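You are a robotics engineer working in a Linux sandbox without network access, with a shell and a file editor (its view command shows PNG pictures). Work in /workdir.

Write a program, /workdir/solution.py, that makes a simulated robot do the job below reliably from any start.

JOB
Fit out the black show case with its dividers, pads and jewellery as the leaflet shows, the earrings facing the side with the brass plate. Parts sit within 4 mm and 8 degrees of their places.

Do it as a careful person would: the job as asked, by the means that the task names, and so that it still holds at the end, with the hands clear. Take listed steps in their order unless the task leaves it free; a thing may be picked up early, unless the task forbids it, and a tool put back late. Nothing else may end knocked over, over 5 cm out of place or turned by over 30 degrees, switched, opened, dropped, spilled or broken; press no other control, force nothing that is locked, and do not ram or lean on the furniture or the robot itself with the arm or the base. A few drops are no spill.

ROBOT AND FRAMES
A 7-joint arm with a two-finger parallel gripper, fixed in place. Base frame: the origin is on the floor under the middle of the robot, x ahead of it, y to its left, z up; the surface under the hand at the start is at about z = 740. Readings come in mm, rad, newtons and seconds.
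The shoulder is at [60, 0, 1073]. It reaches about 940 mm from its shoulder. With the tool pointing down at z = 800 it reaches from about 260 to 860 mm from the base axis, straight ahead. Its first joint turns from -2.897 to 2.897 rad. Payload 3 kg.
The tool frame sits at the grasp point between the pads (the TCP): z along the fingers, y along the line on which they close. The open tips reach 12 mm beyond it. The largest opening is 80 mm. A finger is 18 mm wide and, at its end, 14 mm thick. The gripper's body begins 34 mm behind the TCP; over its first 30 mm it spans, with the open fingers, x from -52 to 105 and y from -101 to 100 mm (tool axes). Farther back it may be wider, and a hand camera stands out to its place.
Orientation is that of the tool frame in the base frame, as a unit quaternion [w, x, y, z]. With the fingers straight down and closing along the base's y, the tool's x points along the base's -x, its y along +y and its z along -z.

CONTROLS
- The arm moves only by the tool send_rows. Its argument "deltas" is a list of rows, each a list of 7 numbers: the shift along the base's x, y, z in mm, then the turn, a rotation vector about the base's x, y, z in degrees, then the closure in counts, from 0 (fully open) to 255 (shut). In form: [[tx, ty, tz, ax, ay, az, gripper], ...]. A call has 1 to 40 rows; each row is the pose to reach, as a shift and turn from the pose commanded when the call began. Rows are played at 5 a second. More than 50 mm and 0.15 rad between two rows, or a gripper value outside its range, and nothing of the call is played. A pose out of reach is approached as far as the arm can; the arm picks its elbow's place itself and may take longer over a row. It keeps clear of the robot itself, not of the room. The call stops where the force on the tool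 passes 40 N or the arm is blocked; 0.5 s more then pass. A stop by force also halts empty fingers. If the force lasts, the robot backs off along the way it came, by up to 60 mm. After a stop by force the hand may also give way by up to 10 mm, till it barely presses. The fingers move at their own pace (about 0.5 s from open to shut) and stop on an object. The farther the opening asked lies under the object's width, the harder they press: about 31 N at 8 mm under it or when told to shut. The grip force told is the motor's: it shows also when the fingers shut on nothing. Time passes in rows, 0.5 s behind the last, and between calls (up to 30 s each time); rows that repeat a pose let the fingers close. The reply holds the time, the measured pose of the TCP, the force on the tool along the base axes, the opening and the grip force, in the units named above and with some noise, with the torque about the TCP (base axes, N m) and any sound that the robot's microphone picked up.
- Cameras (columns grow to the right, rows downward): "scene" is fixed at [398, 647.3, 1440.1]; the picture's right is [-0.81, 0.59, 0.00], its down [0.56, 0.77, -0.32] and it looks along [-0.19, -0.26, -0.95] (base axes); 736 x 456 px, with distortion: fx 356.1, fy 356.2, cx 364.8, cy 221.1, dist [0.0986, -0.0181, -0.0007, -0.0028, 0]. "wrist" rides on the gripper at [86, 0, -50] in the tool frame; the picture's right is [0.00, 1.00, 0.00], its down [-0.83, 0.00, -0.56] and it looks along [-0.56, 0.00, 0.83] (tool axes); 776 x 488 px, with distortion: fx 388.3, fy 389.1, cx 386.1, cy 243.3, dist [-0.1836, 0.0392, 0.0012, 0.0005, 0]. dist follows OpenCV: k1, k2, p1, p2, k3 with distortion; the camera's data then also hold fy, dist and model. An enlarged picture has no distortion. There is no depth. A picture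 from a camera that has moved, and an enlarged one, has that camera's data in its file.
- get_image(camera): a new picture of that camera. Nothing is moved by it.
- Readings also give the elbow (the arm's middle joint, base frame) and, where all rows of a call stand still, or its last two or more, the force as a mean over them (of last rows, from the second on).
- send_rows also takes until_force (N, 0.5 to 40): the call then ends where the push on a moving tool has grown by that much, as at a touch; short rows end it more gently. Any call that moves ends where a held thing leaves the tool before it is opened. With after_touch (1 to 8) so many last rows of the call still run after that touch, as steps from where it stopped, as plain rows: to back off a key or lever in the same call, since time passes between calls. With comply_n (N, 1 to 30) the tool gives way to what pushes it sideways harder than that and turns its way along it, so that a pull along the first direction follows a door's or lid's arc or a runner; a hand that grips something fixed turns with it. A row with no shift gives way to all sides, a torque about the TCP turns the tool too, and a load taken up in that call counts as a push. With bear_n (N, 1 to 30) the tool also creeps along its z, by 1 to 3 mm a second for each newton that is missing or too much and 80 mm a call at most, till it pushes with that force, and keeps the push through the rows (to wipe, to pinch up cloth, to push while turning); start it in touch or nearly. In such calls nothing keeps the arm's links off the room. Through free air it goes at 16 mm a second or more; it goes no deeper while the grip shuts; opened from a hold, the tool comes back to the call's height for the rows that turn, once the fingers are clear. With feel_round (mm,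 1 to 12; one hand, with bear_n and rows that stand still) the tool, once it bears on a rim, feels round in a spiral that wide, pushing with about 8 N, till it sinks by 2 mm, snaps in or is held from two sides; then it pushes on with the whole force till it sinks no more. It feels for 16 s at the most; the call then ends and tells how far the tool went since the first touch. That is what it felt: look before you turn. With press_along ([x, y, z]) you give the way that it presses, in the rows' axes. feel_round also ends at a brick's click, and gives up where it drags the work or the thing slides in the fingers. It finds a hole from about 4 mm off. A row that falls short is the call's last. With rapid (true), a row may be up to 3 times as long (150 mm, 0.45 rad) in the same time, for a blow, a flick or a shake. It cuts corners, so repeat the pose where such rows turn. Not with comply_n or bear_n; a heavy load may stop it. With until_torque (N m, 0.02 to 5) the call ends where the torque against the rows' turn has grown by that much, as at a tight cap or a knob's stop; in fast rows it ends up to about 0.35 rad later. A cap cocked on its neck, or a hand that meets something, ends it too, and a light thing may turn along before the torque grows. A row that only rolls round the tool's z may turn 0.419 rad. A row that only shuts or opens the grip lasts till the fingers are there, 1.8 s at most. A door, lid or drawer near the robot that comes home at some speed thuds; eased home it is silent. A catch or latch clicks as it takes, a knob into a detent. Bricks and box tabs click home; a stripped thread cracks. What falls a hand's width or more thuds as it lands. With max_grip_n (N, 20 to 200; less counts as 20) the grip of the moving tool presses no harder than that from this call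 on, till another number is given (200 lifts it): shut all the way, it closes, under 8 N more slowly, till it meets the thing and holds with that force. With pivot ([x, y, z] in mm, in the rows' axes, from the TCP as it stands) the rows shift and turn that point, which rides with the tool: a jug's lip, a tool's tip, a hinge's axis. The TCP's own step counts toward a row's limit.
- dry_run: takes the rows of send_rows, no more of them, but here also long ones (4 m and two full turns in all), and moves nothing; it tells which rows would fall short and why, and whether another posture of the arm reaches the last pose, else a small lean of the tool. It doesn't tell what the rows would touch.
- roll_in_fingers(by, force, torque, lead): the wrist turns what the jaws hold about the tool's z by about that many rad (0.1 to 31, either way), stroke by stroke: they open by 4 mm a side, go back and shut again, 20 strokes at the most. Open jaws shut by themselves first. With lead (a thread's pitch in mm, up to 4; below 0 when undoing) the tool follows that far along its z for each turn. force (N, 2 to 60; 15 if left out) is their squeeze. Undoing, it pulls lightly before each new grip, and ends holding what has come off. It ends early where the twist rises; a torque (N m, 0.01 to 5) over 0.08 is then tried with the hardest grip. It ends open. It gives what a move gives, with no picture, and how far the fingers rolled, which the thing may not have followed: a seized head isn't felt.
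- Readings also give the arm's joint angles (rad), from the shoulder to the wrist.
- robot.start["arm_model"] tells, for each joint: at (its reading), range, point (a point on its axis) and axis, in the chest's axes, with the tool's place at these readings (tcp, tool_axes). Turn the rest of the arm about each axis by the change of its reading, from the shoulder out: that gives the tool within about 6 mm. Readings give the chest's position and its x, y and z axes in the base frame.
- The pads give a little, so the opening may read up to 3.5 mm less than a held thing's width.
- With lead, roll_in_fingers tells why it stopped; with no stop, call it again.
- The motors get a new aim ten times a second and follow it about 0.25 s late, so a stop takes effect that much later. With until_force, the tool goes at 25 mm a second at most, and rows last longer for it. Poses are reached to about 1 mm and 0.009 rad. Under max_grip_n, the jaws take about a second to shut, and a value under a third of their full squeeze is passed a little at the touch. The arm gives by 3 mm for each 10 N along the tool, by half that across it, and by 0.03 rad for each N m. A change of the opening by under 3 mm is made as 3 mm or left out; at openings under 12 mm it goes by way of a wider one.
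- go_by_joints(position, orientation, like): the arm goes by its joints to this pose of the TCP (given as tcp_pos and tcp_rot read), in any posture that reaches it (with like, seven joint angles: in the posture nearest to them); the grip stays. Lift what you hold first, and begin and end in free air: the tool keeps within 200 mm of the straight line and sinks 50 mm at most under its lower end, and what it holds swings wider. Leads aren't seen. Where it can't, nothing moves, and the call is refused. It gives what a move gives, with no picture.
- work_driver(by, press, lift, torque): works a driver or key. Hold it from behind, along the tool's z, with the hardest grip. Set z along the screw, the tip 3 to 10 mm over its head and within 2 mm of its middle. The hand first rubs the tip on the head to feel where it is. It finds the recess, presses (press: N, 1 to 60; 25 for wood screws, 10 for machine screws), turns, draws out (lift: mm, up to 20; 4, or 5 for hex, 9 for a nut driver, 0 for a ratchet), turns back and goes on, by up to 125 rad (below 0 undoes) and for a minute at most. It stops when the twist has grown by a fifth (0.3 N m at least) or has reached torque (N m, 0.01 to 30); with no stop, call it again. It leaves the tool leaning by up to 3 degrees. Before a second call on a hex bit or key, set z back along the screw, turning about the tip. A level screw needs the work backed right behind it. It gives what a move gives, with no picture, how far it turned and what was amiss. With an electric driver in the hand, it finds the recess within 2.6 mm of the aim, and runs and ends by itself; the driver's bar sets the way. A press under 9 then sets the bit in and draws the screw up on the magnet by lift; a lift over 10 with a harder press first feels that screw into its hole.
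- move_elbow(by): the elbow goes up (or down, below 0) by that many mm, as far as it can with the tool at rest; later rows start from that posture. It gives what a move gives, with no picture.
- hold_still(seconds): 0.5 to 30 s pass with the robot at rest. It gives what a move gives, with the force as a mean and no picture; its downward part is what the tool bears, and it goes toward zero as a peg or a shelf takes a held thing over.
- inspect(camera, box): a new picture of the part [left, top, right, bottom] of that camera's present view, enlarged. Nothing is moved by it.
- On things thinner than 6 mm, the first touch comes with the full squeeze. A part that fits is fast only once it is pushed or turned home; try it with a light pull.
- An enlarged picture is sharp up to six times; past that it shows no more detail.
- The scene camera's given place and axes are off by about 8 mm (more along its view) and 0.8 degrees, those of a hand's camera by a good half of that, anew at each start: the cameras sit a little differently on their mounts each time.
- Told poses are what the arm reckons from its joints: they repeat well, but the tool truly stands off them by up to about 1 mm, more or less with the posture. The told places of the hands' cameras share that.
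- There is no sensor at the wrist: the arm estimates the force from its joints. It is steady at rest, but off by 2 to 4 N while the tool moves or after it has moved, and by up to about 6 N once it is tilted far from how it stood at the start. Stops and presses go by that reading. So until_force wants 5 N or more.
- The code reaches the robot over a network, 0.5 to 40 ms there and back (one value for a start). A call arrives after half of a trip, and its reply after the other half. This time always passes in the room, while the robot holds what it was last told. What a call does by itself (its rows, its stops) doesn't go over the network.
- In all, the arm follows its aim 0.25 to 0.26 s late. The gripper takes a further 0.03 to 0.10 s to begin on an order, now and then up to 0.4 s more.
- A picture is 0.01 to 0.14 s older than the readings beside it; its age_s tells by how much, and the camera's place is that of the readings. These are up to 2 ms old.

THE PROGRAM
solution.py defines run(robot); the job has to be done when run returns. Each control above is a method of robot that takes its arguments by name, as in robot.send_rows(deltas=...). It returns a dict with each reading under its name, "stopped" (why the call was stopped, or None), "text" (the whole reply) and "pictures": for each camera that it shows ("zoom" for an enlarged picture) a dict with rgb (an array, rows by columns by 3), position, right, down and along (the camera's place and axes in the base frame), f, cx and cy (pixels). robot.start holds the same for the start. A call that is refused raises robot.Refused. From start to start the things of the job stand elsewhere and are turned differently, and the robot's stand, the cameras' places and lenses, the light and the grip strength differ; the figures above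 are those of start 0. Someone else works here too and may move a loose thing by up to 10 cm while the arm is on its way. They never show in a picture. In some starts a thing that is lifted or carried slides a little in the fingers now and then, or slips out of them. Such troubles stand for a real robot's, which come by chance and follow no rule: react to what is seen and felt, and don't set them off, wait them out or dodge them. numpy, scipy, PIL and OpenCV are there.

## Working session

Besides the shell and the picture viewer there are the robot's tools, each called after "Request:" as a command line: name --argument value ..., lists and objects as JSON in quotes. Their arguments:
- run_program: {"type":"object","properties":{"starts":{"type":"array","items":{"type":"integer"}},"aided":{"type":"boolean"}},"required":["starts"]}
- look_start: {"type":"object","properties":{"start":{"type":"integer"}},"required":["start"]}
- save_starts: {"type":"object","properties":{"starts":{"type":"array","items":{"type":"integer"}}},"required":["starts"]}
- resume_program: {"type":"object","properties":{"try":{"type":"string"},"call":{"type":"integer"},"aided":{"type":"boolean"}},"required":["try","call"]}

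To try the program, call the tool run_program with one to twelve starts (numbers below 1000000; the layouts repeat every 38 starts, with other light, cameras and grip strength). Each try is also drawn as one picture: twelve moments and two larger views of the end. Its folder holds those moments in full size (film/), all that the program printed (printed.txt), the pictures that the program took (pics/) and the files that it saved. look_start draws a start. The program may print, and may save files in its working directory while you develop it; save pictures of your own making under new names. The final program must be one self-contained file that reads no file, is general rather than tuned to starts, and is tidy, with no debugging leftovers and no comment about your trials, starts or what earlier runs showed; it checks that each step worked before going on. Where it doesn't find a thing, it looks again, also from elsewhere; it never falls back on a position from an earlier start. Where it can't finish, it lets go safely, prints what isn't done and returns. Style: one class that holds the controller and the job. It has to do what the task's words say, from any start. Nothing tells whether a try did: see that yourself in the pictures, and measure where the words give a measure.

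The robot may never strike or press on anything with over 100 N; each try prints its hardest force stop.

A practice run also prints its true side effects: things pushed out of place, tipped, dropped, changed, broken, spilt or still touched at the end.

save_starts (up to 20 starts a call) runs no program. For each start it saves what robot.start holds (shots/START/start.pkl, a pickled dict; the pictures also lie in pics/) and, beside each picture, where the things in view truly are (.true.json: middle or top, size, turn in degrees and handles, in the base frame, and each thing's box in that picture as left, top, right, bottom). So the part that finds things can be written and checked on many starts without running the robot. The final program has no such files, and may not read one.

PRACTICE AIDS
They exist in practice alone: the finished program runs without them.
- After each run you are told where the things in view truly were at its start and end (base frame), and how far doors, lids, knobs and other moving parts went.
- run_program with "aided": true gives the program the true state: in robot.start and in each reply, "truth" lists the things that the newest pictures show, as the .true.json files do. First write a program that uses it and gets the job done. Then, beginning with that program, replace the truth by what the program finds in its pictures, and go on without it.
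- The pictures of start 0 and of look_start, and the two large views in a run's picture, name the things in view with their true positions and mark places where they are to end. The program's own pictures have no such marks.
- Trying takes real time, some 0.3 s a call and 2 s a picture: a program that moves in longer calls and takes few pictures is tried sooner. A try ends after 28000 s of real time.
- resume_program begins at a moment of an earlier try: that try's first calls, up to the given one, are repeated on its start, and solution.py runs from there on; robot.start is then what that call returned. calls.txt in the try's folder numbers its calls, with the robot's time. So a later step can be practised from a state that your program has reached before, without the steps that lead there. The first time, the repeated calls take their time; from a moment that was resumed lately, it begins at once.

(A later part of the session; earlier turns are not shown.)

```bash
cd /workdir && cat src/e_job.py
```

```text
    # ------------------------------------------------------------ choosing a grip

    def stance(self, item):
        """The pose in which the jaws take a thing: they set a card or divider upright if it leans a little."""
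        return levelled(item.pose) if item.form.thin and tilt_of(item.pose) < 10 * DEG else item.pose

    def strain(self, pose):
        """What it costs the arm to work at a pose."""
        if not all(self.in_reach(shifted(pose, height * UP)) for height in (0, 70)):
            return np.inf
        (lean, yaw), stretch = self.lean_and_yaw(pose), self.arm_shape(pose)[0]
        return ((np.linalg.norm(lean) / (16 * DEG)) ** 2 + max(0.0, stretch - 685, 245 - stretch) ** 2 / 300
                + 0.1 * abs(yaw - heading(pose[:3, 3] - self.shoulder) - 0.5) ** 2)

    def squeeze(self, pose, opening, without):
        """What it costs that the hand comes near other things on its way down to a pose."""
        way = [backed_off(pose, height) for height in (0, 4, 22, 45)]
        fingers = finger_points(opening)
        floor, beside = self.room(way[:1], fingers, without), self.room(way[1:], fingers, without)
        body = self.room(way, HAND_BODY, without) if floor > 0.6 and beside > 1.5 else 0
        return max(0.0, 5.5 - beside) ** 2 / 3 + max(0.0, 16 - body) ** 2 / 25 if body > 6 else np.inf

    def tried(self, pose):
        """How often going to about this pose has come to nothing."""
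        return sum(np.linalg.norm((pose - other)[:3, 3]) < 10 and abs(pose[:3, 1] @ other[:3, 1]) > 0.9
                   for other in self.blocked)

    def plan(self, item, goals, step=None, along=(), ways=None):
        """The best grip that serves both where a thing is and at one of the goals.

        With a step, the goals are its seat in the case. along names what moves with the thing.
        """
        known, refused, stance, queue = {}, set(), self.stance(item), []

        def key(pose):
            return (np.round(pose, 3) + 0.0).tobytes()

        def rated(rate, pose, *more):
            entry = rate.__name__, key(pose), more[:1]
            if entry not in known:
                known[entry] = rate(pose, *more)
            return known[entry]

        def widest(pose, span, plays, without):
            return min((rated(self.squeeze, pose, span + 2 * play, without) + rank / 2, span + 2 * play)
                       for rank, play in enumerate(plays))

        for grip, goal in product(ways or GRIPS[item.form.kind], goals):
            drop = max(step.drop, grip.drop) if step else 0.0
            take, put = stance @ grip.approach, shifted(goal, drop * UP) @ grip.pose
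            cost = (grip.cost + rated(self.strain, take) + rated(self.strain, put) + 10 * self.tried(take)
                    + 0.1 * (2 - take[:3, 0] @ put[:3, 0]))
            if cost < np.inf:
                queue.append((cost, len(queue), SimpleNamespace(grip=grip, goal=goal, drop=drop, take=take, put=put,
                                                                opening=None, path=None)))
        heapify(queue)
        while queue and len(refused) < 20:
            cost, number, plan = heappop(queue)
            if key(plan.take) in refused or key(plan.put) in refused:
                continue
            if plan.opening is None:
                extra, plan.opening = widest(plan.take, plan.grip.span, (6, 3.5), [item])
                if extra < np.inf:
                    more, plan.release = widest(plan.put, plan.grip.span, (6, 2.5), [item, *along])
                    plan.cost = cost + extra + more
                    if plan.cost < np.inf:
                        heappush(queue, (plan.cost, number, plan))
                continue
            high_take, high_put = shifted(plan.take, 70 * UP), shifted(plan.put, 70 * UP)
            if self.reaches(high_take, plan.take, high_take, high_put, plan.put):
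                return plan
            refused.add(key(plan.put if self.reaches(high_take, plan.take) else plan.take))
        return None

    # ------------------------------------------------------------ taking and putting

    def take(self, item, plan, views):
        """Grips a thing that the views have just shown."""
        if plan.path:
            return self.scoop(item, plan)
        self.open_to(plan.opening)
        if not self.travel(backed_off(plan.take, 42)):
            return False
        near = self.look()
        if not (self.is_there(item, near) and self.refit(item, [*views, near], 1.5)):
            return False
        goal = self.stance(item) @ plan.grip.approach
        eased = [backed_off(goal, height) for height in (4, 2.5, 1.5, 0.7, 0)]
        if not any(self.follow(self.between(self.aim, eased[0], pace) + eased[1:], until_force=7)
                   or np.linalg.norm((self.tool - goal)[:3, 3]) < 3 for pace in (5, 2)):
            self.blocked.append(goal)
            self.let_go(plan.opening)
            self.take_stock()
            return False
        self.open_to(plan.grip.width - 9 if plan.grip.width > 21 else 0)
        return self.got_hold(item, plan)

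    def got_hold(self, item, plan):
        """Notes the thing as held if the shut jaws have it, and backs off if not."""
        if not self.grips(plan):
            self.let_go(plan.opening)
            return False
        self.held, item.astray = item, False
        self.hold = self.gripped = inverse(plan.grip.pose)
        return True

    def grips(self, plan):
        """Whether the jaws stand as far apart as the thing is wide."""
        return max(plan.grip.width - 5, 0.4) < self.opening < plan.grip.width + 3.5

    def is_there(self, item, view):
        spread = (1.5, 1.5, 1.5, 0.02, 0.02, 0.02)
        return fit_pose([view], item.form, item.pose, spread, (6, 4, 2), self.blockers(item))[1] > 0.4

    def let_go(self, opening):
        """Opens a little and backs off upwards."""
        if self.held:
            self.held.pose, self.held = self.tool @ self.hold, None
        self.open_to(opening)
        self.move(backed_off(self.aim, 45), 10)

    def divider_slide(self, view):
        """How far the held divider has slid along its length, going by where its colour ends."""
        pose, shifts = view.tool @ self.gripped, np.arange(-15, 15, 0.25)
        side = np.sign(carry(inverse(pose), view.camera[:3, 3])[0])
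        colours = colours_at([view], carry(pose, np.outer(side * (self.held.form.half[0] + shifts), (1, 0, 0))))
        end = np.cumsum(np.r_[0, tint(colours * 2, "pale wood") - tint(colours, "black") - 0.1]).argmax()
        return side * shifts[end] if 8 < end < len(colours) - 8 and abs(shifts[end]) > 1.5 else 0.0

    def refit_held(self, view):
        """Measures how the thing sits in the fingers and tells whether it is still there."""
        form = self.held.form
        if form.height == DIVIDER_HEIGHT:
            self.gripped = self.gripped @ flat(self.divider_slide(view), 0, 0)
        spin = 0.05 if form.turns == 4 else 0.01
        spreads = [(1.5, 0.6, 1.2, 0.012, 0.03, spin), (7, 1, 7, 0.02, 0.25, 4 * spin)]
        if form is CARD:
            # Seen edge-on, a card shows only where it hangs to the side.
            spreads = [(0.01, 0.6, 0.01, 0.02, 1e-4, spin)]
        fits = [best_fit([view], form, [view.tool @ self.gripped], spread, (8, 4, 2), (), view.tool, draws)
                for spread, draws in zip(spreads, (1000, 6000))]
        (pose, support), slid = fits[0], fits[-1]
        self.dev("held", support, slid[1], inverse(view.tool) @ pose @ inverse(self.gripped), inverse(view.tool) @ slid[0] @ inverse(self.gripped))
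        if slid[1] > max(support + 0.05, 0.45):
            pose, support = slid
            self.gripped = inverse(view.tool) @ pose
        if support > 0.4:
            self.hold = inverse(view.tool) @ pose
        return support > 0.4

    def refit_base(self, view, step):
        """Measures what a part goes into or onto, and returns the pose of the part's seat."""
        case, height = self.refit_case(view), step.seat[2, 3] - CASE_FLOOR
        if not height:
            return None if case is None else case @ step.seat
        pad = next(part for part in self.parts if part.seat is not None and part.form.half[0] == PAD_HALF
                   and np.hypot(*(part.seat - step.seat)[:2, 3]) < 10)
        pose, support = fit_pose([view], pad.form, pad.pose, (0.7, 0.7, 0.5, 0.003, 0.003, 0.01), (4, 3, 2),
                                 self.blockers(pad) + self.held_solids(view))
        self.dev("pad", support, (inverse(pad.pose) @ pose)[:3, 3])
        if support < 0.45 and case is None:
            return None
        return alike(pad.form, pose if support > 0.45 else pad.pose, self.case.pose) @ flat(0, 0, height)

    def line_up(self, step, spin):
        """Brings the held part to just above the mouth of its seat, measuring both together."""
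        item, height, lags = self.held, step.mouth + step.sag + 4, [np.zeros(6)]
        corners = np.array([(x, y, 0) for x, y in product(*zip(-item.form.half, item.form.half))])
        if not self.travel(shifted(self.case.pose @ step.seat @ spin, (height + 32) * UP) @ inverse(self.hold)):
            return None
        for attempt in range(9):
            view = self.look()
            if not self.refit_held(view):
                return None
            seat = self.refit_base(view, step)
            if seat is None:
                self.seek_case()
                return None
            now = view.tool @ self.hold
            wanted = shifted(levelled(seat @ spin), height * UP)
            if not item.form.turns:
                wanted = alike(item.form, wanted, now)
            miss = carry(wanted, corners) - carry(now, corners)
            self.dev("miss", (miss @ wanted[:3, :3])[[0, 3]])
            if np.abs(miss[:, :2]).max() < step.play + 0.04 * attempt and np.abs(miss[:, 2]).max() < 1.5:
                break
            # The joints stick: come in the same way each time, and allow for how far the arm lags.
            lag = inverse(view.tool) @ self.aim
            lags += [np.r_[lag[:3, 3], turn_vector(lag)]] * bool(attempt)
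            aim = wanted @ inverse(self.hold) @ twist(np.mean(lags, 0))
            aside = pose_of(aim[:3, 3] + turn(UP * heading(aim[:3, 3])) @ (1.5, 2.5, 5), turn(UP * 0.03) @ aim[:3, :3])
            if not self.follow([*self.between(self.aim, aside, 10), aside,
                                *[shifted(aim, above * UP) for above in (3, 1.5, 0)]]):
                return None
        return seat

    def insert(self, step, plan, seat):
        """Lowers the lined-up part to its seat; where it catches, it is tried a little to each side."""
        def height():
            return (self.tool @ self.hold)[2, 3] - seat[2, 3]

        start, top, end = self.aim, height(), plan.drop or -2.0
        nudges = (0.8, 0), (-0.8, 0), (0, 0.8), (0, -0.8), (0.8, 0.8), (-0.8, -0.8), (0.8, -0.8), (-0.8, 0.8)
        for tries, nudge in enumerate((None, None, *nudges)):
            levels, line = [height()], shifted(start, seat[:3, :2] @ (nudge or (0, 0)))
            if nudge:
                self.follow([shifted(self.aim, 3 * UP), *[shifted(line, (levels[0] + 3 - top) * UP)] * 2])
                levels = [levels[0] + 2, levels[0] + 1]
            while levels[-1] > end:
                free = end + step.sag + 5 < levels[-1] < step.mouth - 3 and step.form is not SHORT
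                levels.append(max(levels[-1] - (3 if free else 1.2), end))
            self.follow([shifted(line, (level - top) * UP) for level in levels], until_force=6)
            self.dev("insert", nudge, height())
            if not self.grips(plan):
                return False
            if height() < plan.drop + step.sag + 3 + min(tries, 3):
                return True
        self.move(start, 3)
        return False

    def put_in(self, step, plan):
        """Carries the held part to its seat and leaves it there."""
        spin = inverse(self.case.pose @ step.seat) @ plan.goal
        self.rise(14, 3)
        for _ in range(4):
            seat = self.line_up(step, spin) if self.grips(plan) else None
            if seat is not None and self.insert(step, plan, seat):
                self.let_go(plan.release)
                return True
        self.put_down(plan, plan.take)
        return False

    def put_down(self, plan, pose):
        """Sets the held thing down with the tool at a pose; one that has slipped out is lost."""
        item = self.held
        if (self.grips(plan) and self.travel(shifted(pose, 25 * UP))
                and self.move(shifted(pose, 3 * UP), 3, until_force=6)):
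            self.move(shifted(pose, -UP), 0.7, until_force=5)
        held = self.grips(plan)
        self.let_go(min(plan.opening, plan.release))
        if not held:
            item.astray = self.dropped = True
            self.lose(item)
        return held

    def check_seat(self, item, step):
        """Looks at a part that has been put in, from more sides while in doubt, and notes its seat."""
        form, views = item.form, []
        seat = alike(form, step.seat, inverse(self.case.pose) @ item.pose)
        tips, slides = np.minimum(2 / form.half[::-1], 0.05), (0, -8, 8, -16, 16) if form is CARD else (0,)
        for side in np.array([0, 30, -30]) * DEG:
            item.pose, item.seat = self.case.pose @ seat, seat
            view, item.seat = self.close_view(item, side), None
            if view is None or self.refit_case(view) is None and not self.seek_case():
                continue
            views, goal = [view, *views], self.case.pose @ seat
            (item.pose, support), off = (
                best_fit(views, form, starts, (doubt, doubt, doubt, *tips, 0.02), (6, 4, 2), self.blockers(item))
                for doubt, starts in ((0.8, [goal]), (3, [goal @ flat(x, 0, 0) for x in slides])))
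            if off[1] > support + 0.05:
                item.pose, support = off
            if form is CARD:
                self.right_way_round(item, views)
            shift = np.linalg.norm(carry(item.pose, form.middle) - carry(goal, form.middle))
            angle = np.linalg.norm(turn_vector(inverse(goal) @ alike(form, item.pose, goal)))
            self.dev("seat", carry(inverse(goal), carry(item.pose, form.middle)) - form.middle, angle / DEG, support)
            if support > 0.5 and shift < 3.4 and angle < 7 * DEG:
                item.pose, item.seat, item.astray = goal, seat, False
                return True
        item.astray = True
        return False

    # ------------------------------------------------------------ getting at awkward things

    def slide_card_holder(self, shifts):
        """Slides the card holder, with its cards, to the first that can be done of these shifts from its home."""
        holder = self.card_holder
        for _ in range(3):
            views = self.examine(holder)
            if views is None:
                return False
            home = holder.pose if self.holder_home is None else alike(CARD_HOLDER, self.holder_home, holder.pose)
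< truncated lines 284-403 >
...+ k * shift, heading(item.pose[:3, 0]) + k * yaw) for k in np.linspace(0, 1.15, 25)]
        for grip in () if self.tried(way) else GRIPS["drag"][:60 if by is None else None]:
            path = [pose @ grip.pose for pose in course]
            if (all(map(self.in_reach, path[::6])) and self.room(path[:1], fingers, [item] * item.form.thin) > 1
                    and self.room(path[::6], HAND_BODY, [item]) > 5 and self.room(path[::3], fingers, [item]) > 1):
                self.blocked.append(way)
                self.open_to(0)
                height = self.touch_down(path[0], 8)
                if height is not None:
                    self.follow([shifted(pose, (height + clearance) * UP) for pose in path[:1] * 4 + path],
                                until_force=14, **pressing)
                    self.dev("drag", shift @ self.board.pose[:3, :3], yaw, height, (self.tool - path[-1])[:3, 3])
                    self.aim, item.pose = self.tool, shifted(item.pose, shift)
                    self.rise(45)
                self.lose(item)
                if height is None:
                    self.take_stock()
                return True
        return False

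    def drag_towards(self, item, targets, heads=None):
        """Drags a thing on the board into the open and nearer to a target, and tells whether there was a way.

        Where there is room, it is also turned so that its top heads a given way.
        """
        middle = carry(item.pose, item.form.middle)
        points, solids = carry(item.pose, item.form.edges[::3, :3]) - middle, self.solids([item, self.board])
        yaws, options = [0.0], []
        if heads is not None and not leans(item.pose):
            yaws.append(np.clip(wrapped(heads - heading(item.pose[:3, 2])), -1.2, 1.2))
        shifts = [turn(UP * way * DEG) @ (length, 0, 0) for way, length in product(ALL_ROUND, (35, 70))]
        shifts += [(target - middle) * (1, 1, 0) for target in targets if np.hypot(*(target - middle)[:2]) < 80]
        for shift, yaw in product(shifts, yaws):
            sweep = [carry(flat(*middle + k * shift, k * yaw), points) for k in np.linspace(0, 1, 8)]
            room = gap(sweep[-1] * (1, 1, 0) + (self.table_z + BOARD_HEIGHT + 4) * UP, solids)
            left = min(np.hypot(*(target - middle - shift)[:2]) for target in targets)
            if (gap(np.vstack(sweep), solids) > min(gap(sweep[0], solids), 1) - 1.5
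                    and self.beyond_board(middle + shift) < -12):
                options.append((left + 4 * max(0.0, 25 - room) - 30 * abs(yaw), len(options), shift, yaw))
        return any(self.drag(item, shift, yaw) for _, _, shift, yaw in sorted(options)[:48])

    def drag_pad(self, item):
        """Drags a pad towards the robot by a corner of its plate, and tells whether there was a way."""
        corners = sorted(product((-27, 27), (-27, 27), [PAD_TOP]),
                         key=lambda corner: np.linalg.norm(carry(item.pose, corner) - self.shoulder))
        points = carry(item.pose, skin((*-item.form.half, 4), (*item.form.half, item.form.height), 8))
        nearer, solids = heading(self.shoulder - item.pose[:3, 3]), self.solids([item])
        for length, way, corner in product((60, 30), (0, 30, -30, 60, -60), corners[:3]):
            shift = turn(UP * (nearer + way * DEG)) @ (length, 0, 0)
            room = min(gap(points + k * shift, solids) for k in np.linspace(0, 1.2, 6))
            if room > min(gap(points, solids), 3) - 1 and self.drag(item, shift, by=corner):
                return True
        return False

    def scoop_path(self, item, stages):
        """The tool's poses through the stages of a scoop, with the jaw as flat as there is room for."""
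        fingers, tilts = finger_points(79), []
        for slope, pose in stages:
            most = np.interp(slope, (0.5, SCOOPED), (50 * DEG, np.pi / 2 - SCOOPED))
            tilts.append(next((tilt for tilt in np.arange(most, 16 * DEG, -1.5 * DEG)
                               if self.in_reach(pose(tilt)) and self.room([pose(tilt)], fingers, [item]) > -0.8
                               and self.room([pose(tilt)], HAND_BODY, [item]) > 3.5), None))
            if tilts[-1] is None:
                return None
        places = np.arange(len(tilts))
        path = [pose(np.min(tilts + 4 * DEG * np.abs(places - k))) for k, (_, pose) in enumerate(stages)]
        return path if self.reaches(shifted(path[0], 35 * UP), *path[::3]) else None

    def plan_scoop(self, item, pose, goals, step=None, ways=GRIPS["card"]):
        """A plan to scoop up a card that lies at a pose, if one of its edges stands free."""
        former, plan = item.pose, None
        for grip in ways[::len(LEANS)] if item.form is CARD else ():
            tool = pose @ grip.pose
            if plan is None and abs(tool[2, 0]) < 0.3 and -0.85 < tool[2, 2] < 0.05:
                stages, item.pose = scooping(pose, grip, self.solids([item]))
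                path = self.scoop_path(item, stages)
                plan = path and self.plan(item, goals, step, ways=[grip])
        item.pose = former
        if plan is not None:
            plan.path = path
        return plan

    def scoop(self, item, plan):
        """Tips a lying card up with one jaw and then shuts the other onto it."""
        self.open_to(79)
        self.blocked.append(plan.take)
        height = self.touch_down(plan.path[0])
        if height is None:
            return False
        self.follow([shifted(pose, height * UP) for pose in plan.path[:1] + plan.path])
        down = -np.sign(self.aim[2, 1]) * self.aim[:3, 1]
        for opening in range(70, 0, -9):
            self.open_to(opening if opening > 12 else 0, 4.5 * down)
        return self.got_hold(item, plan)

    def topple(self, item, views):
        """Lays down a card or divider that can only be had the wrong way up, and tells whether there was a way."""
        ways, floors = GRIPS["turned card"], [on_edge(quarters) for quarters in (1, 2, 3)]
        if item.form is not CARD:
            ways, floors = GRIPS["upended divider"], [upended(item.form)]
        goals = [place @ pose_of(axes=turn([16 * DEG, 0, 0])) @ inverse(floor)
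                 for place, floor in product(self.free_places(item, 55 if item.form is CARD else 25), floors)]
        plan = self.plan(item, goals, ways=ways) or self.plan_scoop(item, item.pose, goals, ways=ways)
        if plan is not None and self.relocate(item, plan, views):
            self.lose(item)
        return plan is not None

    def lean_on_holder(self, item, views, step):
        """Carries a card that lies face up by its earrings to a corner of the divider holder and leans it there."""
        if not self.examine(self.divider_holder):
            return False
        holder, slope = self.divider_holder.pose, np.arcsin(DIVIDER_HOLDER.height / 40)
        leaning = pose_of((0, -40 * np.cos(slope), 1), turn([slope - np.pi / 2, 0, 0]))
        corners = [holder @ flat(0, 0, 0, k * np.pi / 2) @ flat(end * (half[0] - 1), -half[1], 0) @ leaning
                   for k, half in enumerate([DIVIDER_HOLDER.half, DIVIDER_HOLDER.half[::-1]] * 2) for end in (1, -1)]
        goals = [pose for pose in corners
                 if self.beyond_board(pose[:3, 3]) < -5 and self.plan_scoop(item, pose, self.goals(step), step)]
        plan = self.plan(item, goals, ways=GRIPS["earrings"])
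        if plan is not None:
            self.relocate(item, plan, views)
        return plan is not None

    def steepen(self, item):
        """Pushes the foot of a card that leans on the case's rim nearer, so that its top stands free."""
        points = carry(inverse(self.case.pose) @ item.pose, CARD.edges[:, :3])
        foot = gap(points[points[:, 2] < points[:, 2].min() + 4], CASE.solids)
        uphill = -unit(item.pose[:3, 1] * np.sign(item.pose[2, 1]) * (1, 1, 0))
        return (points[:, 2].min() < 4 and points[:, 2].max() > CASE_HEIGHT + 1.5 and 28 < foot < 62
                and self.drag(item, uphill * (foot - 16) / 1.15))

    def drag_card(self, item, step):
        """Drags a card into the open, and one on its face on until its top stands out over the board's edge."""
        points = carry(inverse(self.case.pose) @ item.pose, CARD.edges[:, :3])
        sunk = (np.abs(points) < (*CASE_INNER, CASE_HEIGHT - 3)).all(1).any()
        if sunk or abs(item.pose[2, 1]) < 0.5 or self.beyond_board(carry(item.pose, CARD.middle)) > 0:
            return False
        inset = 16 if item.pose[2, 1] > 0 else 90
        places = [self.front_edge(along) @ flat(0, inset, BOARD_HEIGHT + 3) for along in (330, 380, 280, -330)]
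        lying = flat(0, 0, 0, np.pi) @ laid_flat(CARD)[1] @ flat(0, 0, 0, np.pi)
        ledges = [place for place in places if self.plan_scoop(item, place @ lying, self.goals(step), step)]
        return self.drag_towards(item, [place[:3, 3] for place in ledges or places],
                                 heading(-self.board.pose[:3, 1]) if ledges else None)

    def drag_divider(self, item):
        """Drags a divider into the open. On the narrow strip of table by the board, only one end is swung out."""
        lie = inverse(self.board.pose) @ item.pose
        _, y, z = carry(lie, item.form.middle)
        if z > 5:
            return self.drag_towards(item, carry(self.board.pose, [(-200, -110, 0), (200, -110, 0)]))
        way = BOARD.half[1] + 23 - abs(y)
        return 0 < way < 16 and self.drag(item, way * np.sign(y) * self.board.pose[:3, 1],
                                          np.copysign(11 / item.form.half[0], lie[0, 0] * lie[1, 0]))

    def make_accessible(self, item, views, step):
        """Does something about a part that no grip serves, and tells whether there was a way.

        A fallen card is brought to where it can be scooped up: gripped edge to edge, it would buckle.
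        """
        fallen = item.form.thin and tilt_of(item.pose) > 20 * DEG
        if not fallen and item.form is CARD:
            return self.slide_card_holder([-way * self.board.pose[:3, 1] for way in (140, 100, 60)])
        if not fallen:
            return self.bring_nearer(item, views) or item.form.half[0] == PAD_HALF and self.drag_pad(item)
        if item.form is not CARD:
            return self.stand_up(item, views) or self.topple(item, views) or self.drag_divider(item)
        if item.pose[2, 1] < -0.7 and self.lean_on_holder(item, views, step):
            return True
        if self.at_case(item):
            return self.topple(item, views) or self.drag_card(item, step) or self.steepen(item)
        return self.drag_card(item, step) or self.topple(item, views)

    # ------------------------------------------------------------ the job

    def choose(self, step):
        """The nearest of the loose parts that suit a step, if possible one that needn't cross the case."""
        def distance(part):
            if part.pose is None:
                return np.inf
            crosses = (inverse(self.case.pose) @ part.pose)[0, 3] * np.sign(step.seat[0, 3]) < -CASE_OUTER[0]
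            return np.hypot(*(part.pose[:3, 3] - self.shoulder)[:2]) + 1000 * crosses

        return min((part for part in self.parts if suits(part, step) and part.seat is None), key=distance)

    def goals(self, step):
        count = step.form.turns or len(ALL_ROUND)
        return [self.case.pose @ step.seat @ flat(0, 0, 0, 2 * np.pi * k / count) for k in range(count)]

    def fit_part(self, step):
        """Gets a part into its seat, starting over whenever something goes wrong on the way."""
        item, setbacks = self.choose(step), 0
        for attempt in range(28):
            views = self.examine(item) if setbacks < 12 else None
            if views is None:
                break
            if np.linalg.norm((self.case.pose @ step.seat - item.pose)[:3, 3]) < 10 and self.check_seat(item, step):
                return True
            goals = self.goals(step)
            plan = self.plan(item, goals, step) or self.plan_scoop(item, item.pose, goals, step)
            if plan is None or item.form is CARD and plan.cost > 6 and not (attempt or item.astray):
                setbacks += 0 if self.make_accessible(item, views, step) else 3
            elif not self.take(item, plan, views):
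                setbacks += 1
            elif self.put_in(step, plan) and self.check_seat(item, step):
                return True
            else:
                setbacks += 2
        return False

    def prepare(self):
        """Finds the case, its front and the things round it."""
        for _ in range(3):
            views = self.measure_case()
            if views:
                guess, self.leaflet.pose = self.leaflet.pose, None
                self.spot(views[1])
                self.leaflet.pose = guess if self.leaflet.pose is None else self.leaflet.pose
                if self.board.pose is not None and self.find_plate(views[0] + views[1]):
                    return True
        return False

    def seated(self, step):
        """The part that sits where a step wants it, if any."""
        return next((part for part in self.parts if part.form is step.form and part.seat is not None
                     and np.allclose(part.seat[:3, 3], step.seat[:3, 3])), None)

    def look_over(self, steps):
        """Checks the pads and the jewellery that lie on top after these steps, and puts back what has shifted."""
        on_top = {tuple(step.seat[:2, 3]): step for step in steps if step.form.height != DIVIDER_HEIGHT}
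        return all(self.check_seat(self.seated(step), step) or self.fit_part(step) for step in on_top.values())

    def fit_out(self, first=0):
        """Does the steps in their order until one fails. After a drop and at the end, it looks over the case."""
        for count, step in enumerate(STEPS, 1):
            self.dropped = False
            if count <= first: continue  # dev
            if not self.fit_part(step):
                break
            if (self.dropped or count == len(STEPS)) and not self.look_over(STEPS[:count]):
                break
        if self.holder_home is not None and not self.slide_card_holder([np.zeros(3)]):
            print("Not done: the card holder is not back in its place.")

    def do_job(self):
        try:
            if self.prepare():
                self.fit_out()
            else:
                print("The show case, its brass plate or the board under it was not found.")
        except self.robot.Refused as refusal:
            print("The robot refused a call:", refusal)
        if self.held:
            self.rise(self.table_z - self.aim[2, 3], 3, until_force=6)
            self.let_go(min(self.opening + 10, 80))
        self.retreat()
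        for step in STEPS:
            if self.seated(step) is None:
                print(f"Not done: the {thing(step.form, step.colour).name} at {step.seat[:2, 3]} mm in the case.")


def run(robot):
    ShowCaseFitter(robot).do_job()
```

```bash
cd /workdir && sed -n 283,405p src/e_job.py
```

```text
            home = holder.pose if self.holder_home is None else alike(CARD_HOLDER, self.holder_home, holder.pose)
            cards = [part for part in self.parts if part.form is CARD and part.seat is None and part.pose is not None]
            goals = [shifted(home, shift) for shift in shifts]
            plans = (self.plan(holder, [goal], along=cards) for goal in goals if self.is_clear(holder, goal, cards))
            plan = next(filter(None, plans), None)
            if plan is None:
                return False
            if self.take(holder, plan, views):
                self.holder_home, start = home, self.tool
                self.move(plan.put, 8, until_force=12)
                for card in cards:
                    card.pose = self.tool @ inverse(start) @ card.pose
                self.let_go(plan.opening)
                if np.linalg.norm((holder.pose - plan.goal)[:2, 3]) < 8:
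                    return self.examine(holder) is not None
        return False

    def is_clear(self, item, pose, along=(), margin=8):
        """Whether a thing has room to stand at a pose."""
        points = carry(pose, skin((*-item.form.half, 4), (*item.form.half, item.form.height), 8))
        return gap(points, self.solids([item, self.board, *along])) > margin

    def free_places(self, item, margin=8):
        """Poses on the near part of the board at which a thing has room to stand."""
        places = [self.board.pose @ flat(x, y, BOARD_HEIGHT) for x, y in product((-260, -150, 150, 260), (-90, 0))]
        return [place @ flat(0, 0, 0, yaw * DEG) for place in places if self.is_clear(item, place, margin=margin)
                for yaw in range(0, 360, 90)]

    def bring_nearer(self, item, views):
        """Moves a part to an easier place, and tells whether there was a way."""
        plan = self.plan(item, self.free_places(item))
        if plan is not None:
            self.relocate(item, plan, views)
        return plan is not None

    def relocate(self, item, plan, views):
        """Carries a thing to a place outside the case."""
        astray = item.astray
        if not self.take(item, plan, views):
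            return False
        self.rise(14, 3)
        item.astray = astray
        return self.put_down(plan, plan.put)

    def front_edge(self, along):
        """A place at the foot of the board's front edge; its y points to the board."""
        return self.board.pose @ flat(along, -BOARD.half[1], 0)

    def pusher(self, item, place):
        """The tool's pose on the table from which the sides of its fingers can push up to the board's edge."""
        def cost(pose):
            return (self.strain(pose) + self.squeeze(pose, 50, [item])
                    + self.squeeze(shifted(pose, 16 * place[:3, 1]), 50, [item, self.board]))

        best = min((place @ pose_of((0, -31, 13.5), tool_axes(yaw)) for yaw in (np.pi / 2, -np.pi / 2)), key=cost)
        return best if cost(best) < np.inf else None

    def push_upright(self, item, place):
        """Pushes the foot of a divider that leans on the board's edge up to that edge."""
        start = self.pusher(item, place)
        self.open_to(50)
        if start is None or not self.travel(shifted(start, 25 * UP)):
            return False
        self.move(start, 3, until_force=6)
        self.move(shifted(self.aim, 20 * place[:3, 1]), 1.2, until_force=5)
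        self.move(shifted(self.aim, -6 * place[:3, 1]), 2)
        self.rise(45)
        item.pose = place @ flat(0, -2, 0)
        return True

    def stand_up(self, item, views):
        """Takes a fallen divider one step towards standing, and tells whether there was a way.

        It is laid over the board's front edge, where it tips onto its foot, and then pushed upright.
        """
        lie = inverse(self.front_edge(0)) @ item.pose
        if -22 < lie[1, 3] < 0 and lie[2, 3] < 5 and lie[1:3, 2].min() > 0.3 and abs(lie[0, 0]) > 0.97:
            return self.push_upright(item, self.front_edge(lie[0, 3]))
        if item.pose[2, 1] > 0:
            item.pose = item.pose @ flat(0, 0, 0, np.pi)
        for place in (self.front_edge(along * side) for along in (*range(80, 351, 30), 40, 0) for side in (1, -1)):
            goal = place @ flat(0, -4.5, BOARD_HEIGHT + 0.5) @ laid_flat(item.form)[1]
            if self.is_clear(item, goal, margin=4) and self.pusher(item, place) is not None:
                plan = self.plan(item, [goal], ways=GRIPS["fallen divider"])
                if plan is not None:
                    if self.relocate(item, plan, views):
                        item.pose = place @ pose_of((0, -14, 1.6), turn([-55 * DEG, 0, 0]))
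                    return True
        return False

    def touch_down(self, pose, most=4.0):
        """Feels for what is under the fingertips; returns how much higher than the pose they just clear it."""
        if self.travel(shifted(pose, 35 * UP)) and self.move(shifted(pose, (most + 4) * UP), 3, until_force=7):
            if self.move(shifted(pose, -most * UP), 0.7, until_force=5):
                return 0.0
            self.note(self.robot.hold_still(seconds=0.5))
            height = self.tool[2, 3] - pose[2, 3] + 0.5
            self.dev("touch", height)
            if height < most:
                return height
        self.rise(45)
        return None

    def drag(self, item, shift, yaw=0.0, by=None):
        """Draws a thing over its floor with shut fingers, by its middle or another point, if there is room.

        They press on one that lies level, which lags a little behind them, and push one that leans.
        Over anything but the board they then keep clear, so as not to take it along.
        """
        middle, fingers = carry(item.pose, item.form.middle if by is None else by), finger_points(0)
        start, way = middle + 4 * unit(shift), flat(*middle + 20 * unit(shift), heading(shift))
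        pushes = item.form.thin and leans(item.pose)
        if pushes:
            points = carry(item.pose, item.form.edges[:, :3])
            start = middle + (((points - middle) @ unit(shift)).min() - 19) * unit(shift)
            start[2] = floor_under(start + circle(9, 0, UP, UP)[:, :3], self.solids([item]))
            if not self.table_z < start[2] < points[:, 2].max():
                return False
        aloft = pushes and start[2] > self.table_z + BOARD_HEIGHT + 3
        clearance, pressing = (0.5, {}) if aloft else (-0.5, {"bear_n": 5, "press_along": [0, 0, -1]})
        course = [flat(*start + k * shift, heading(item.pose[:3, 0]) + k * yaw) for k in np.linspace(0, 1.15, 25)]
        for grip in () if self.tried(way) else GRIPS["drag"][:60 if by is None else None]:
            path = [pose @ grip.pose for pose in course]
```

```bash
cd /workdir && cat src/d_find.py
```

```text
    # ------------------------------------------------------------ finding things

    def set_case(self, pose):
        self.case.pose = flat(*pose[:2, 3], self.table_z + BOARD_HEIGHT, heading(pose[:3, 0]))
        for part in self.parts:
            if part.seat is not None:
                part.pose = self.case.pose @ part.seat

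    def sweep_for_case(self):
        """Looks along the table until the case shows clearly."""
        first, best = np.clip(self.facing, -0.2, 0.8), (None, 0.0)
        for side in first + np.array([0, -0.8, 0.8, -1.6, 1.6]):
            target = turn(UP * side) @ (560, 0, TABLE_Z + 30)
            view = self.view_of(target, 470, [side], (25, 32, 40))
            if view is not None:
                best = max(best, find_case(view), key=lambda fit: fit[1])
                if best[1] > 0.75:
                    break
        return levelled(best[0]) if best[1] > 0.55 else None

    def measure_case(self):
        """Finds the case and the camera's true place on the hand. Returns the pictures it took."""
        case = self.sweep_for_case()
        if case is None:
            return None
        outward = heading(case[:3, 3] - self.shoulder)
        skew = wrapped(heading(case[:3, 0]) - outward, np.pi / 2)
        self.facing, self.middle = outward + (skew if abs(skew) < 25 * DEG else 0), case[:3, 3]
        # Until it is found, the leaflet is taken to stand close behind the case.
        self.leaflet.pose = flat(*case[:2, 3], TABLE_Z, self.facing - np.pi / 2) @ flat(0, 225, 0)
        near = [self.view_of(carry(case, (0, 0, CASE_HEIGHT)), 250, self.facing + np.array(yaws) * DEG, slants)
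                for yaws, slants in (((-90, -75, -60), (25, 34)), ((0,), (48, 54, 60)),
                                     ((90, 75), (25, 34)), ((170, 150, 130), (15, 5, 0)))]
        near, overhead = [view for view in near if view is not None], self.survey(SURVEY)
        if len(near) < 2 or len(overhead) < 2:
            return None
        sightings = [find_case(view, [case])[0] for view in (*near, overhead[0])]
        mount, case, support = calibrate(near + overhead, sightings, self.told_mount)
        if support < 0.7:
            return None
        self.mount, self.case.pose, self.table_z = mount, case, case[2, 3] - BOARD_HEIGHT
        for view in near + overhead:
            view.camera = view.tool @ mount
        self.balance_colours(near, overhead)
        return near, overhead

    def balance_colours(self, near, overhead):
        """Takes the light's cast out of the pictures, going by the cloth round the case."""
        around = [(x, y, 0) for x, y in product(range(-400, 401, 10), range(-200, 201, 10))]
        colours = colours_at(overhead, carry(self.case.pose, around), self.solids())
        match = tint(colours, "cloth")
        gain = np.float32(CLOTH / np.median(colours[match >= match.max() / 2], 0))
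        self.gain = self.gain * gain
        for view in near + overhead:
            view.image = view.image * gain

    def find_plate(self, views):
        """Turns the case's axes so that the brass plate is at -y."""
        plate = np.array([(x, -CASE_OUTER[1] - 0.6, z) for x, z in product(range(-20, 21, 4), (12, 15, 18))])
        sides = [self.case.pose, self.case.pose @ flat(0, 0, 0, np.pi)]
        for more in (None, *sides):
            if more is not None:
                yaws = heading(more[:3, 1]) + np.array([0, 25, -25, 50, -50]) * DEG
                view = self.view_of(carry(more, (0, -CASE_OUTER[1], 24)), 150, yaws, (45, 35, 25, 15))
                views = [] if view is None else [view]
            for side in sides:
                facing = [view for view in views if unit(carry(inverse(side), view.camera[:3, 3]) - plate[0])[1] < -0.2]
                colours = colours_at(facing, carry(side, plate), self.solids())
                if len(colours) > 10 and np.median(tint(colours, "brass")) > 0.5:
                    self.case.pose = side
                    return True
        return False

    def survey(self, places):
        """Pictures from above these places, given from where the case first stood."""
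        frame = flat(*self.middle, self.facing - np.pi / 2)
        views = [self.view_of(carry(frame, (x, y, 0)), 400, [self.facing], range(22, 60, 4), self.things)
                 for x, y in places]
        return [view for view in views if view is not None]

    def spot(self, views):
        """Seeks all the missing things in the pictures, the large ones first and strays last."""
        finders = {"board": self.find_board, "leaflet": self.find_leaflet, "long": self.find_divider,
                   "short": self.find_divider, "card": self.find_card}
        missing = [item for item in self.things if item.pose is None and item is not self.held]
        for item in sorted(missing, key=lambda item: (item.astray, {"bangle": 1, "ring": 2}.get(item.form.kind, 0))):
            if views and (item is self.board or self.board.pose is not None):
                item.pose = finders.get(item.form.kind, self.find_loose)(item, views)
                if item.astray and item.form.thin:
                    item.pose = self.find_loose(item, views)

    def blockers(self, item):
        return self.solids([item, self.board], 0.3)

    def find_board(self, item, views):
        places = [place for view in views
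                  for place in search(view, BOARD, self.table_z, item.colour, 1, self.blockers(item))]
        pose, support = best_fit(views, BOARD, [pose for _, pose in places], (8, 8, 0.3, 0.001, 0.001, 0.02),
                                 (8, 4, 2), self.blockers(item), draws=500)
        return alike(BOARD, pose, flat(0, 0, 0, self.facing - np.pi / 2)) if support > 0.42 else None

    def find_leaflet(self, item, views):
        pose = self.board.pose @ flat(0, BOARD.half[1] + 140, 0)
        for spread, reaches in (((90, 50, 0.5, 0.001, 0.001, 0.3), (32, 16, 8, 4, 2)),
                                ((20, 12, 1, 0.005, 0.001, 0.05), (12, 8, 4, 2))):
            pose, support = best_fit(views, LEAFLET, [pose], spread, reaches, self.blockers(item), draws=4000)
        return pose if support > 0.45 else None

    def find_divider(self, item, views):
        if self.divider_holder.pose is None:
            return None
        slots = [self.divider_holder.pose @ flat(0, y, 5) for y in (-35, 0, 35)]
        slots = [slot for slot in slots if self.is_free(item, slot)]
        if not slots:
            return None
        pose, support = best_fit(views, item.form, slots, (15, 3, 1, 0.02, 0.003, 0.03), (6, 4, 2),
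                                 self.blockers(item), draws=800)
        return pose if support > 0.45 and self.coloured(item, pose, views) else None

    def along_slot(self, item, views, slot, heights):
        """The pose along a slot at which a card would show most of its colour at these heights."""
        points = np.array([(x, 0, z) for x, z in product(range(-22, 23, 4), heights)])
        poses = [slot @ pose_of((x, 0, 0), turn([lean, 0, 0]))
                 for x, lean in product(range(-110, 111, 4), (0.09, -0.09))]
        return max(poses, key=lambda pose: tint(colours_at(views, carry(pose, points)), item.colour).sum())

    def find_card(self, item, views):
        if self.card_holder.pose is None:
            return None
        slot = alike(CARD_HOLDER, self.card_holder.pose, self.board.pose) @ flat(0, 0, 4)
        pose, support = best_fit(views, CARD, [self.along_slot(item, views, slot, (52, 56, 60))],
                                 (4, 1, 1, 0.08, 0.01, 0.02), (6, 4, 2), self.blockers(item))
        if support < 0.4 or not self.coloured(item, pose, views):
            return None
        # Earrings on the side in view hide much of the card's own colour.
        body = carry(pose, list(product(np.linspace(-17.6, 17.6, 12), [0], (22, 30, 38))))
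        colours = colours_at(views, body, self.blockers(item))
        bare = len(colours) > 10 and tint(colours, item.colour).mean() > 0.85
        front_in_view = carry(inverse(pose), views[0].camera[:3, 3])[1] < 0
        return pose @ flat(0, 0, 0, np.pi if bare == front_in_view else 0)

    def likely_places(self, item, views):
        """Poses near which a thing may be, the most likely first; a stray may lie higher up, or flat."""
        ways = [(item.form, np.eye(4), BOARD_HEIGHT)]
        if item.astray:
            ways += [(item.form, np.eye(4), BOARD_HEIGHT + floor) for floor in (CASE_HEIGHT, 14)[:2 - item.form.thin]]
        if item.astray and item.form.thin:
            ways += [(*laid_flat(item.form), BOARD_HEIGHT + floor) for floor in (0, 14, CASE_HEIGHT)]
        colour, places = item.colour if item.form.turns else None, []
        for view, (form, within, floor) in product(views, ways):
            key = form.kind, colour, floor
            if key not in view.places:
                view.places[key] = search(view, form, self.table_z + floor, colour, 6, self.blockers(item))
            places += [(score - 0.4 * (form is CARD), pose @ within) for score, pose in view.places[key]]
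        first = [] if item.pose is None else [item.pose]
        if item.form is CARD:
            slots = [self.case.pose @ STEPS[-3].seat, *[self.card_holder.pose] * (self.card_holder.pose is not None)]
            first += [self.along_slot(item, views, slot, (36, 42, 48, 54)) for slot in slots]
        elif item.astray:
            first += [self.case.pose @ step.seat for step in STEPS if suits(item, step)]
        return first + [pose for _, pose in sorted(places, key=lambda place: -place[0])]

    def find_loose(self, item, views):
        """Tries the most likely places of a thing on the board or near it."""
        doubt, tried, best = 15 if item.form is CARD_HOLDER else 8 if item.astray else 5, [], (None, 0.35)
        for pose in self.likely_places(item, views):
            middle = carry(pose, item.form.middle)
            if len(tried) == 5 + 7 * item.astray or best[1] > (0.85 if item.form.thin else 0.6):
                break
            if (self.beyond_board(middle) < 160 and self.is_free(item, pose)
                    and all(np.linalg.norm(middle - other) > 10 for other in tried)):
                tried.append(middle)
                pose, support = max((self.settle(item, start, views, doubt) for start in mistakable(item.form, pose)),
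                                    key=lambda fit: fit[1])
                if support > best[1] and self.is_free(item, pose) and self.coloured(item, pose, views):
                    best = pose, support
        return best[0]

    def beyond_board(self, point):
        return (np.abs(carry(inverse(self.board.pose), point)[:2]) - BOARD.half).max()

    def is_free(self, item, pose):
        """Whether a thing could be there: beside the others or, if it is a stray, on top of them."""
        middle = carry(pose, item.form.middle)
        others = [other for other in (self.case, self.leaflet, self.card_holder, *self.parts)
                  if other is not item and other.pose is not None]
        if item.astray:
            core = carry(pose, item.form.outline[:, :3] * (1, not item.form.thin, 0.5))
            needed = 0.5 if item.form.height == DIVIDER_HEIGHT else -1
            return np.median(gaps(core, self.solids([item, self.board]))) > needed and all(
                np.linalg.norm(middle - carry(other.pose, other.form.middle)) > 8
                for other in others if other.form is item.form)
        return all((np.abs(carry(inverse(other.pose), middle) - other.form.middle)
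                    > (*other.form.half + 3, other.form.height / 2 + 30)).any() for other in others)

    def coloured(self, item, pose, views):
        """Whether the pictures show the thing's own colour there."""
        form = item.form
        if form is CARD:
            points = np.array([(x, 0, z) for x, z in product(range(-20, 21, 4), (53, 59))])
        elif form.turns:
            lying = form.thin and tilt_of(pose) > 30 * DEG
            points = form.outline[:, :3] * (*np.maximum(1 - 5 / form.half, 0), 0.5 if lying else 1)
        else:
            rim, bore = np.split(form.outline[:, :3], 2)
            points = np.vstack([(rim + bore) / 2, bore - 3 * UP])
        colours = colours_at(views, carry(pose, points), self.blockers(item))
        if len(colours) < 5:
            return False
        if form.turns:
            return tint(colours, item.colour).mean() > 0.3
        return item.colour == max(("gold", "silver"), key=lambda metal: tint(colours, metal).mean())

    def resting(self, item, pose):
        """The ways a thing may lie near a pose: on the board, on the table, aslant on the step between
        the two or, if it is a stray, on top of something."""
        form, board = item.form, self.board.pose
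        middle, yaw = carry(pose, form.middle), heading(pose[:3, 0])
        local = carry(inverse(board), middle)[:2]
        axis = (np.abs(local) - BOARD.half).argmax()
        beyond, outward = abs(local[axis]) - BOARD.half[axis], board[:3, axis] * np.sign(local[axis])
        radius = np.abs(outward @ turn(UP * yaw))[:2] @ form.half if form.turns else form.half[0]
        ways = [(BOARD_HEIGHT, 0.0)] * int(beyond < 8) + [(0.0, 0.0)] * int(beyond > radius - 8)
        if -8 < beyond < radius + 10:
            ways += [(BOARD_HEIGHT / k, np.arcsin(BOARD_HEIGHT / (k * radius))) for k in (1.25, 1.7)]
        if item.astray:
            under = floor_under(carry(pose, 0.8 * form.outline[:, :3]), self.solids([item, self.board]))
            ways += [(under - self.table_z, 0.0)] * int(under > self.table_z)
        poses = []
        for height, slope in ways:
            axes = turn(np.cross(UP, outward) * slope) @ turn(UP * yaw)
            poses.append(pose_of((*(middle - axes @ form.middle)[:2], self.table_z + height), axes))
        return poses

    def squared(self, item, pose):
        """The pose near this one in which a divider or card lies flat, or stands, on what is under its middle."""
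        form, axis = item.form, 1 if abs(pose[2, 1]) > 0.7 else 2
        side, middle = np.sign(pose[2, axis]), carry(pose, form.middle)
        axes = turn(swing(pose[:3, axis], side * UP)) @ pose[:3, :3]
        core = middle + 0.5 * (form.edges[:, :3] - form.middle) @ axes.T
        floor = max(self.table_z, floor_under(core, self.solids([item])))
        height = form.height / 2 if axis == 2 else form.half[1] + 3 * (form is CARD and side > 0)
        return pose_of((*middle[:2], floor + height) - axes @ form.middle, axes)

    def unrest(self, item, pose):
        """How far a thing at a pose would hang in the air or be sunk into something."""
        points = carry(pose, item.form.edges[:, :3] * (0.97, 1, 1))
        return abs(min(gap(points, self.solids([item])), points[:, 2].min() - self.table_z))

    def settle(self, item, pose, views, doubt):
        """Fits a thing that lies within about doubt of a pose; the plainer way to lie is preferred."""
        form, blockers, fits = item.form, self.blockers(item), []

        def attempt(start, spread, draws, favour):
            fit, support = best_fit(views, form, [start], spread, (8, 4, 2), blockers, draws=draws)
            shown, whole = (sum(len(visible_edges(view, form, fit, solids)) for view in views)
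                            for solids in (blockers, ()))
            favour -= 0.03 * np.clip(self.unrest(item, fit) - 2 - 2 * (form is CARD), 0, 6) if item.astray else 0
            fits.append((fit, support * min(1, shown / (0.4 * whole + 1)) + favour))

        if form.thin:
            attempt(pose, (doubt, doubt / 2, 1, 0.05, 0.005, doubt / 2 / form.half[0]), 2000, 0.0)
        if item.astray:
            levers = np.maximum(np.roll((*form.half, form.height / 2), 1), np.roll((*form.half, form.height / 2), 2))
            sways = np.minimum(1.5 * doubt / levers, 0.45) * (1, 1, 1 if form.turns else 1e-3)
            attempt(pose, (doubt, doubt, doubt, *sways), int(2500 * doubt), -0.05)
            pose = fits[-1][0] if fits[-1][1] > 0.4 else pose
        if form.thin and abs(pose[2, 1]) > 0.9:
            spread = (doubt, 1.5 if form is CARD else 0.5, doubt, 0.004, 0.08, 0.004)
            attempt(self.squared(item, pose), spread, 3000, 0.03)
        if form.thin and item.astray and abs(pose[2, 2]) > 0.8:
            attempt(self.squared(item, pose), (doubt, doubt, 0.7, 0.08, 0.004, 0.05), 3000, 0.02)
        for start in [] if form.thin else self.resting(item, pose):
            spin, sway = min(doubt, 4) / form.half.max() if form.turns else 1e-3, 0.3 * tilt_of(start)
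            if sway < 0.004:
                attempt(start, (doubt, doubt, 0.5, 0.004, 0.004, spin), 1000, 0.03)
            else:
                attempt(start, (doubt, doubt, 2, sway, sway, spin), 3000, 0.0)
        return max(fits, key=lambda fit: fit[1])

    def take_stock(self):
        """Finds the loose things anew; what doesn't show stays where it was thought to be."""
        views = self.survey(SURVEY)
        loose = [item for item in self.things[3:] if item.seat is None and item is not self.held]
        former = [item.pose for item in loose]
        for item in loose:
            item.pose = None
        self.spot(views)
        for item, pose in zip(loose, former):
            if item.pose is None and pose is not None and self.is_free(item, pose):
                item.pose = pose

    def look_round(self, point):
        """Seeks what is missing in pictures of a point from three sides."""
        target = (*point[:2], self.table_z + 20)
        views = [self.view_of(target, 330, self.facing + np.array(yaws) * DEG, slants, self.things)
                 for yaws, slants in (((170, 140), (20, 10, 0)), ((50, 70, 30, 90), range(22, 60, 6)),
                                      ((-40, -20, -60), range(22, 60, 6)))]
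        self.spot([view for view in views[::-1] if view is not None])

    def lose(self, item):
        """Forgets where a thing is; if a divider or card has gone from its holder, that is in doubt too."""
        if item.pose is not None:
            item.last = carry(item.pose, item.form.middle)
        for holder, forms in ((self.divider_holder, (LONG, SHORT)), (self.card_holder, (CARD,))):
            if item is holder or not item.astray and any(item.form is form for form in forms):
                for other in self.things:
                    if other is holder or other.seat is None and any(other.form is form for form in forms):
                        other.pose = None
        item.pose, item.seat, item.astray = None, None, item is not self.card_holder

    def close_view(self, item, side=0.0):
        """A picture of a thing from near by; dividers and cards are seen from their sides."""
        form = item.form
        yaws = self.facing + np.array([0, -30, 30, -60, 60, 90]) * DEG
        standing = form.thin and abs(item.pose[2, 1]) < 0.7
        slants = (46, 54, 62, 38, 30) if standing else (30, 38, 46, 54, 62, 20, 10)
        if form.thin:
            skew = wrapped(heading(item.pose[:3, 1 if standing else 2]) - self.facing, np.pi)
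            yaws = self.facing + skew + np.array([0, -25, 25, 180, -50, 50]) * DEG
        return self.view_of(carry(item.pose, form.middle), 150 + 1.1 * form.half.max(), yaws + side, slants,
                            [item] if item.seat is None and not item.astray else self.things)

    def refit(self, item, views, doubt):
        """Measures a thing anew and tells whether it is still about where it was."""
        pose, support = self.settle(item, item.pose, views, doubt)
        if support < 0.45 or not self.coloured(item, pose, views[:1]):
            return False
        item.pose = pose
        return True

    def right_way_up(self, item, views):
        """Turns a divider's pose over if the pictures show its notches on the other side."""
        def contrast(pose):
            sights = [[colours_at([view], carry(pose, np.add([point], (x, 0, 0)))) for x in (0, -7, 7)]
                      for view, point in product(views, NOTCHES[item.form.kind])]
            return sum(np.linalg.norm(notch - (left + right) / 2) for notch, left, right in sights
                       if len(notch) and len(left) and len(right)) * (2 + pose[2, 2])

        item.pose = max(item.pose, item.pose @ upended(item.form), key=contrast)

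    def right_way_round(self, item, views):
        """Turns a card's pose the way its earrings show; one on its face has toppled towards the robot."""
        def hues(view, pose, y, heights):
            points = carry(pose, list(product((-12.5, 12.5), [y], heights)))
            return np.diff(np.log(colours_at([view], points, self.blockers(item)) + 0.02))

        def likelihood(pose):
            score = 8 * (pose[2, 2] > 0.7) - 0.4 * pose[:3, 2] @ self.board.pose[:3, 1]
            for view in views:
                front = -np.sign(carry(inverse(pose), view.camera[:3, 3])[1])
                own, marks = hues(view, pose, 0, (6, 9, 56, 59)), hues(view, pose, -2.5 * front, (27, 35, 45, 48))
                if len(own):
                    score += front * np.sum((np.linalg.norm(marks - np.median(own, 0), axis=1) > 0.15) - 0.3)
            return score

        item.pose = max((pose @ flat(0, 0, 0, yaw) for pose in (item.pose, item.pose @ upended(CARD))
                         for yaw in (0, np.pi)), key=likelihood)

    def examine(self, item):
        """Measures a thing from near by, a stray from both sides, and returns the pictures.

        If it has gone, it is sought where it last was, then all over the board, then round the board.
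        """
        for search_for_it in (lambda: None, lambda: item.last is None or self.look_round(item.last),
                              self.take_stock, lambda: self.spot(self.survey(WIDER_SURVEY)), self.take_stock):
            search_for_it()
            if item.pose is not None:
                views = [self.close_view(item, side) for side in (135 * DEG, 0)[not item.astray:]]
                views = [view for view in views[::-1] if view is not None]
                if not views:
                    self.retreat()
                elif self.refit(item, views, 7 if item.astray else 4):
                    if item.astray and self.at_case(item) and self.refit_case(views[0]) is None:
                        self.seek_case()
                    if item.astray and item.form.thin:
                        (self.right_way_round if item.form is CARD else self.right_way_up)(item, views)
                    return views
            self.lose(item)
        return None

    def held_solids(self, view):
        return [placed(solid, view.tool @ self.hold, 1.0) for solid in self.held.form.solids] if self.held else []

    def refit_case(self, view):
        """Measures the case, with the dividers that are in it, and returns its pose as this view shows it."""
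        dividers = [part for part in self.parts if part.seat is not None and part.form.height == DIVIDER_HEIGHT]
        form = joined(CASE, [(part.form, part.seat) for part in dividers])
        blockers = self.solids([self.case, self.board, *dividers], 0.3) + self.held_solids(view)
        (pose, support), moved = (
            best_fit([view], form, [self.case.pose], (doubt, doubt, 0.3, 0.002, 0.002, doubt / 150),
                     (4 + doubt, 4, 2), blockers, draws=400 * doubt) for doubt in (1, 4))
        if moved[1] > support + 0.05:
            pose, support = moved
        if support < 0.55:
            return None
        self.set_case(pose)
        return pose

    def at_case(self, item):
        """Whether a thing lies on the case or close beside it."""
        return gap(carry(inverse(self.case.pose) @ item.pose, [item.form.middle]), CASE.solids) < 35

    def seek_case(self):
        """Finds the case again after it has been moved."""
        for shift in (0, -150, 150):
            target = carry(self.case.pose, (shift, 0, CASE_HEIGHT))
            view = self.view_of(target, 400, [self.facing], range(22, 60, 4), self.things)
            if view is not None:
                pose, support = find_case(view, [self.case.pose], self.held_solids(view))
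                if support > 0.5:
                    self.set_case(alike(CASE, pose, self.case.pose))
                    return self.refit_case(view) is not None
        return False
```

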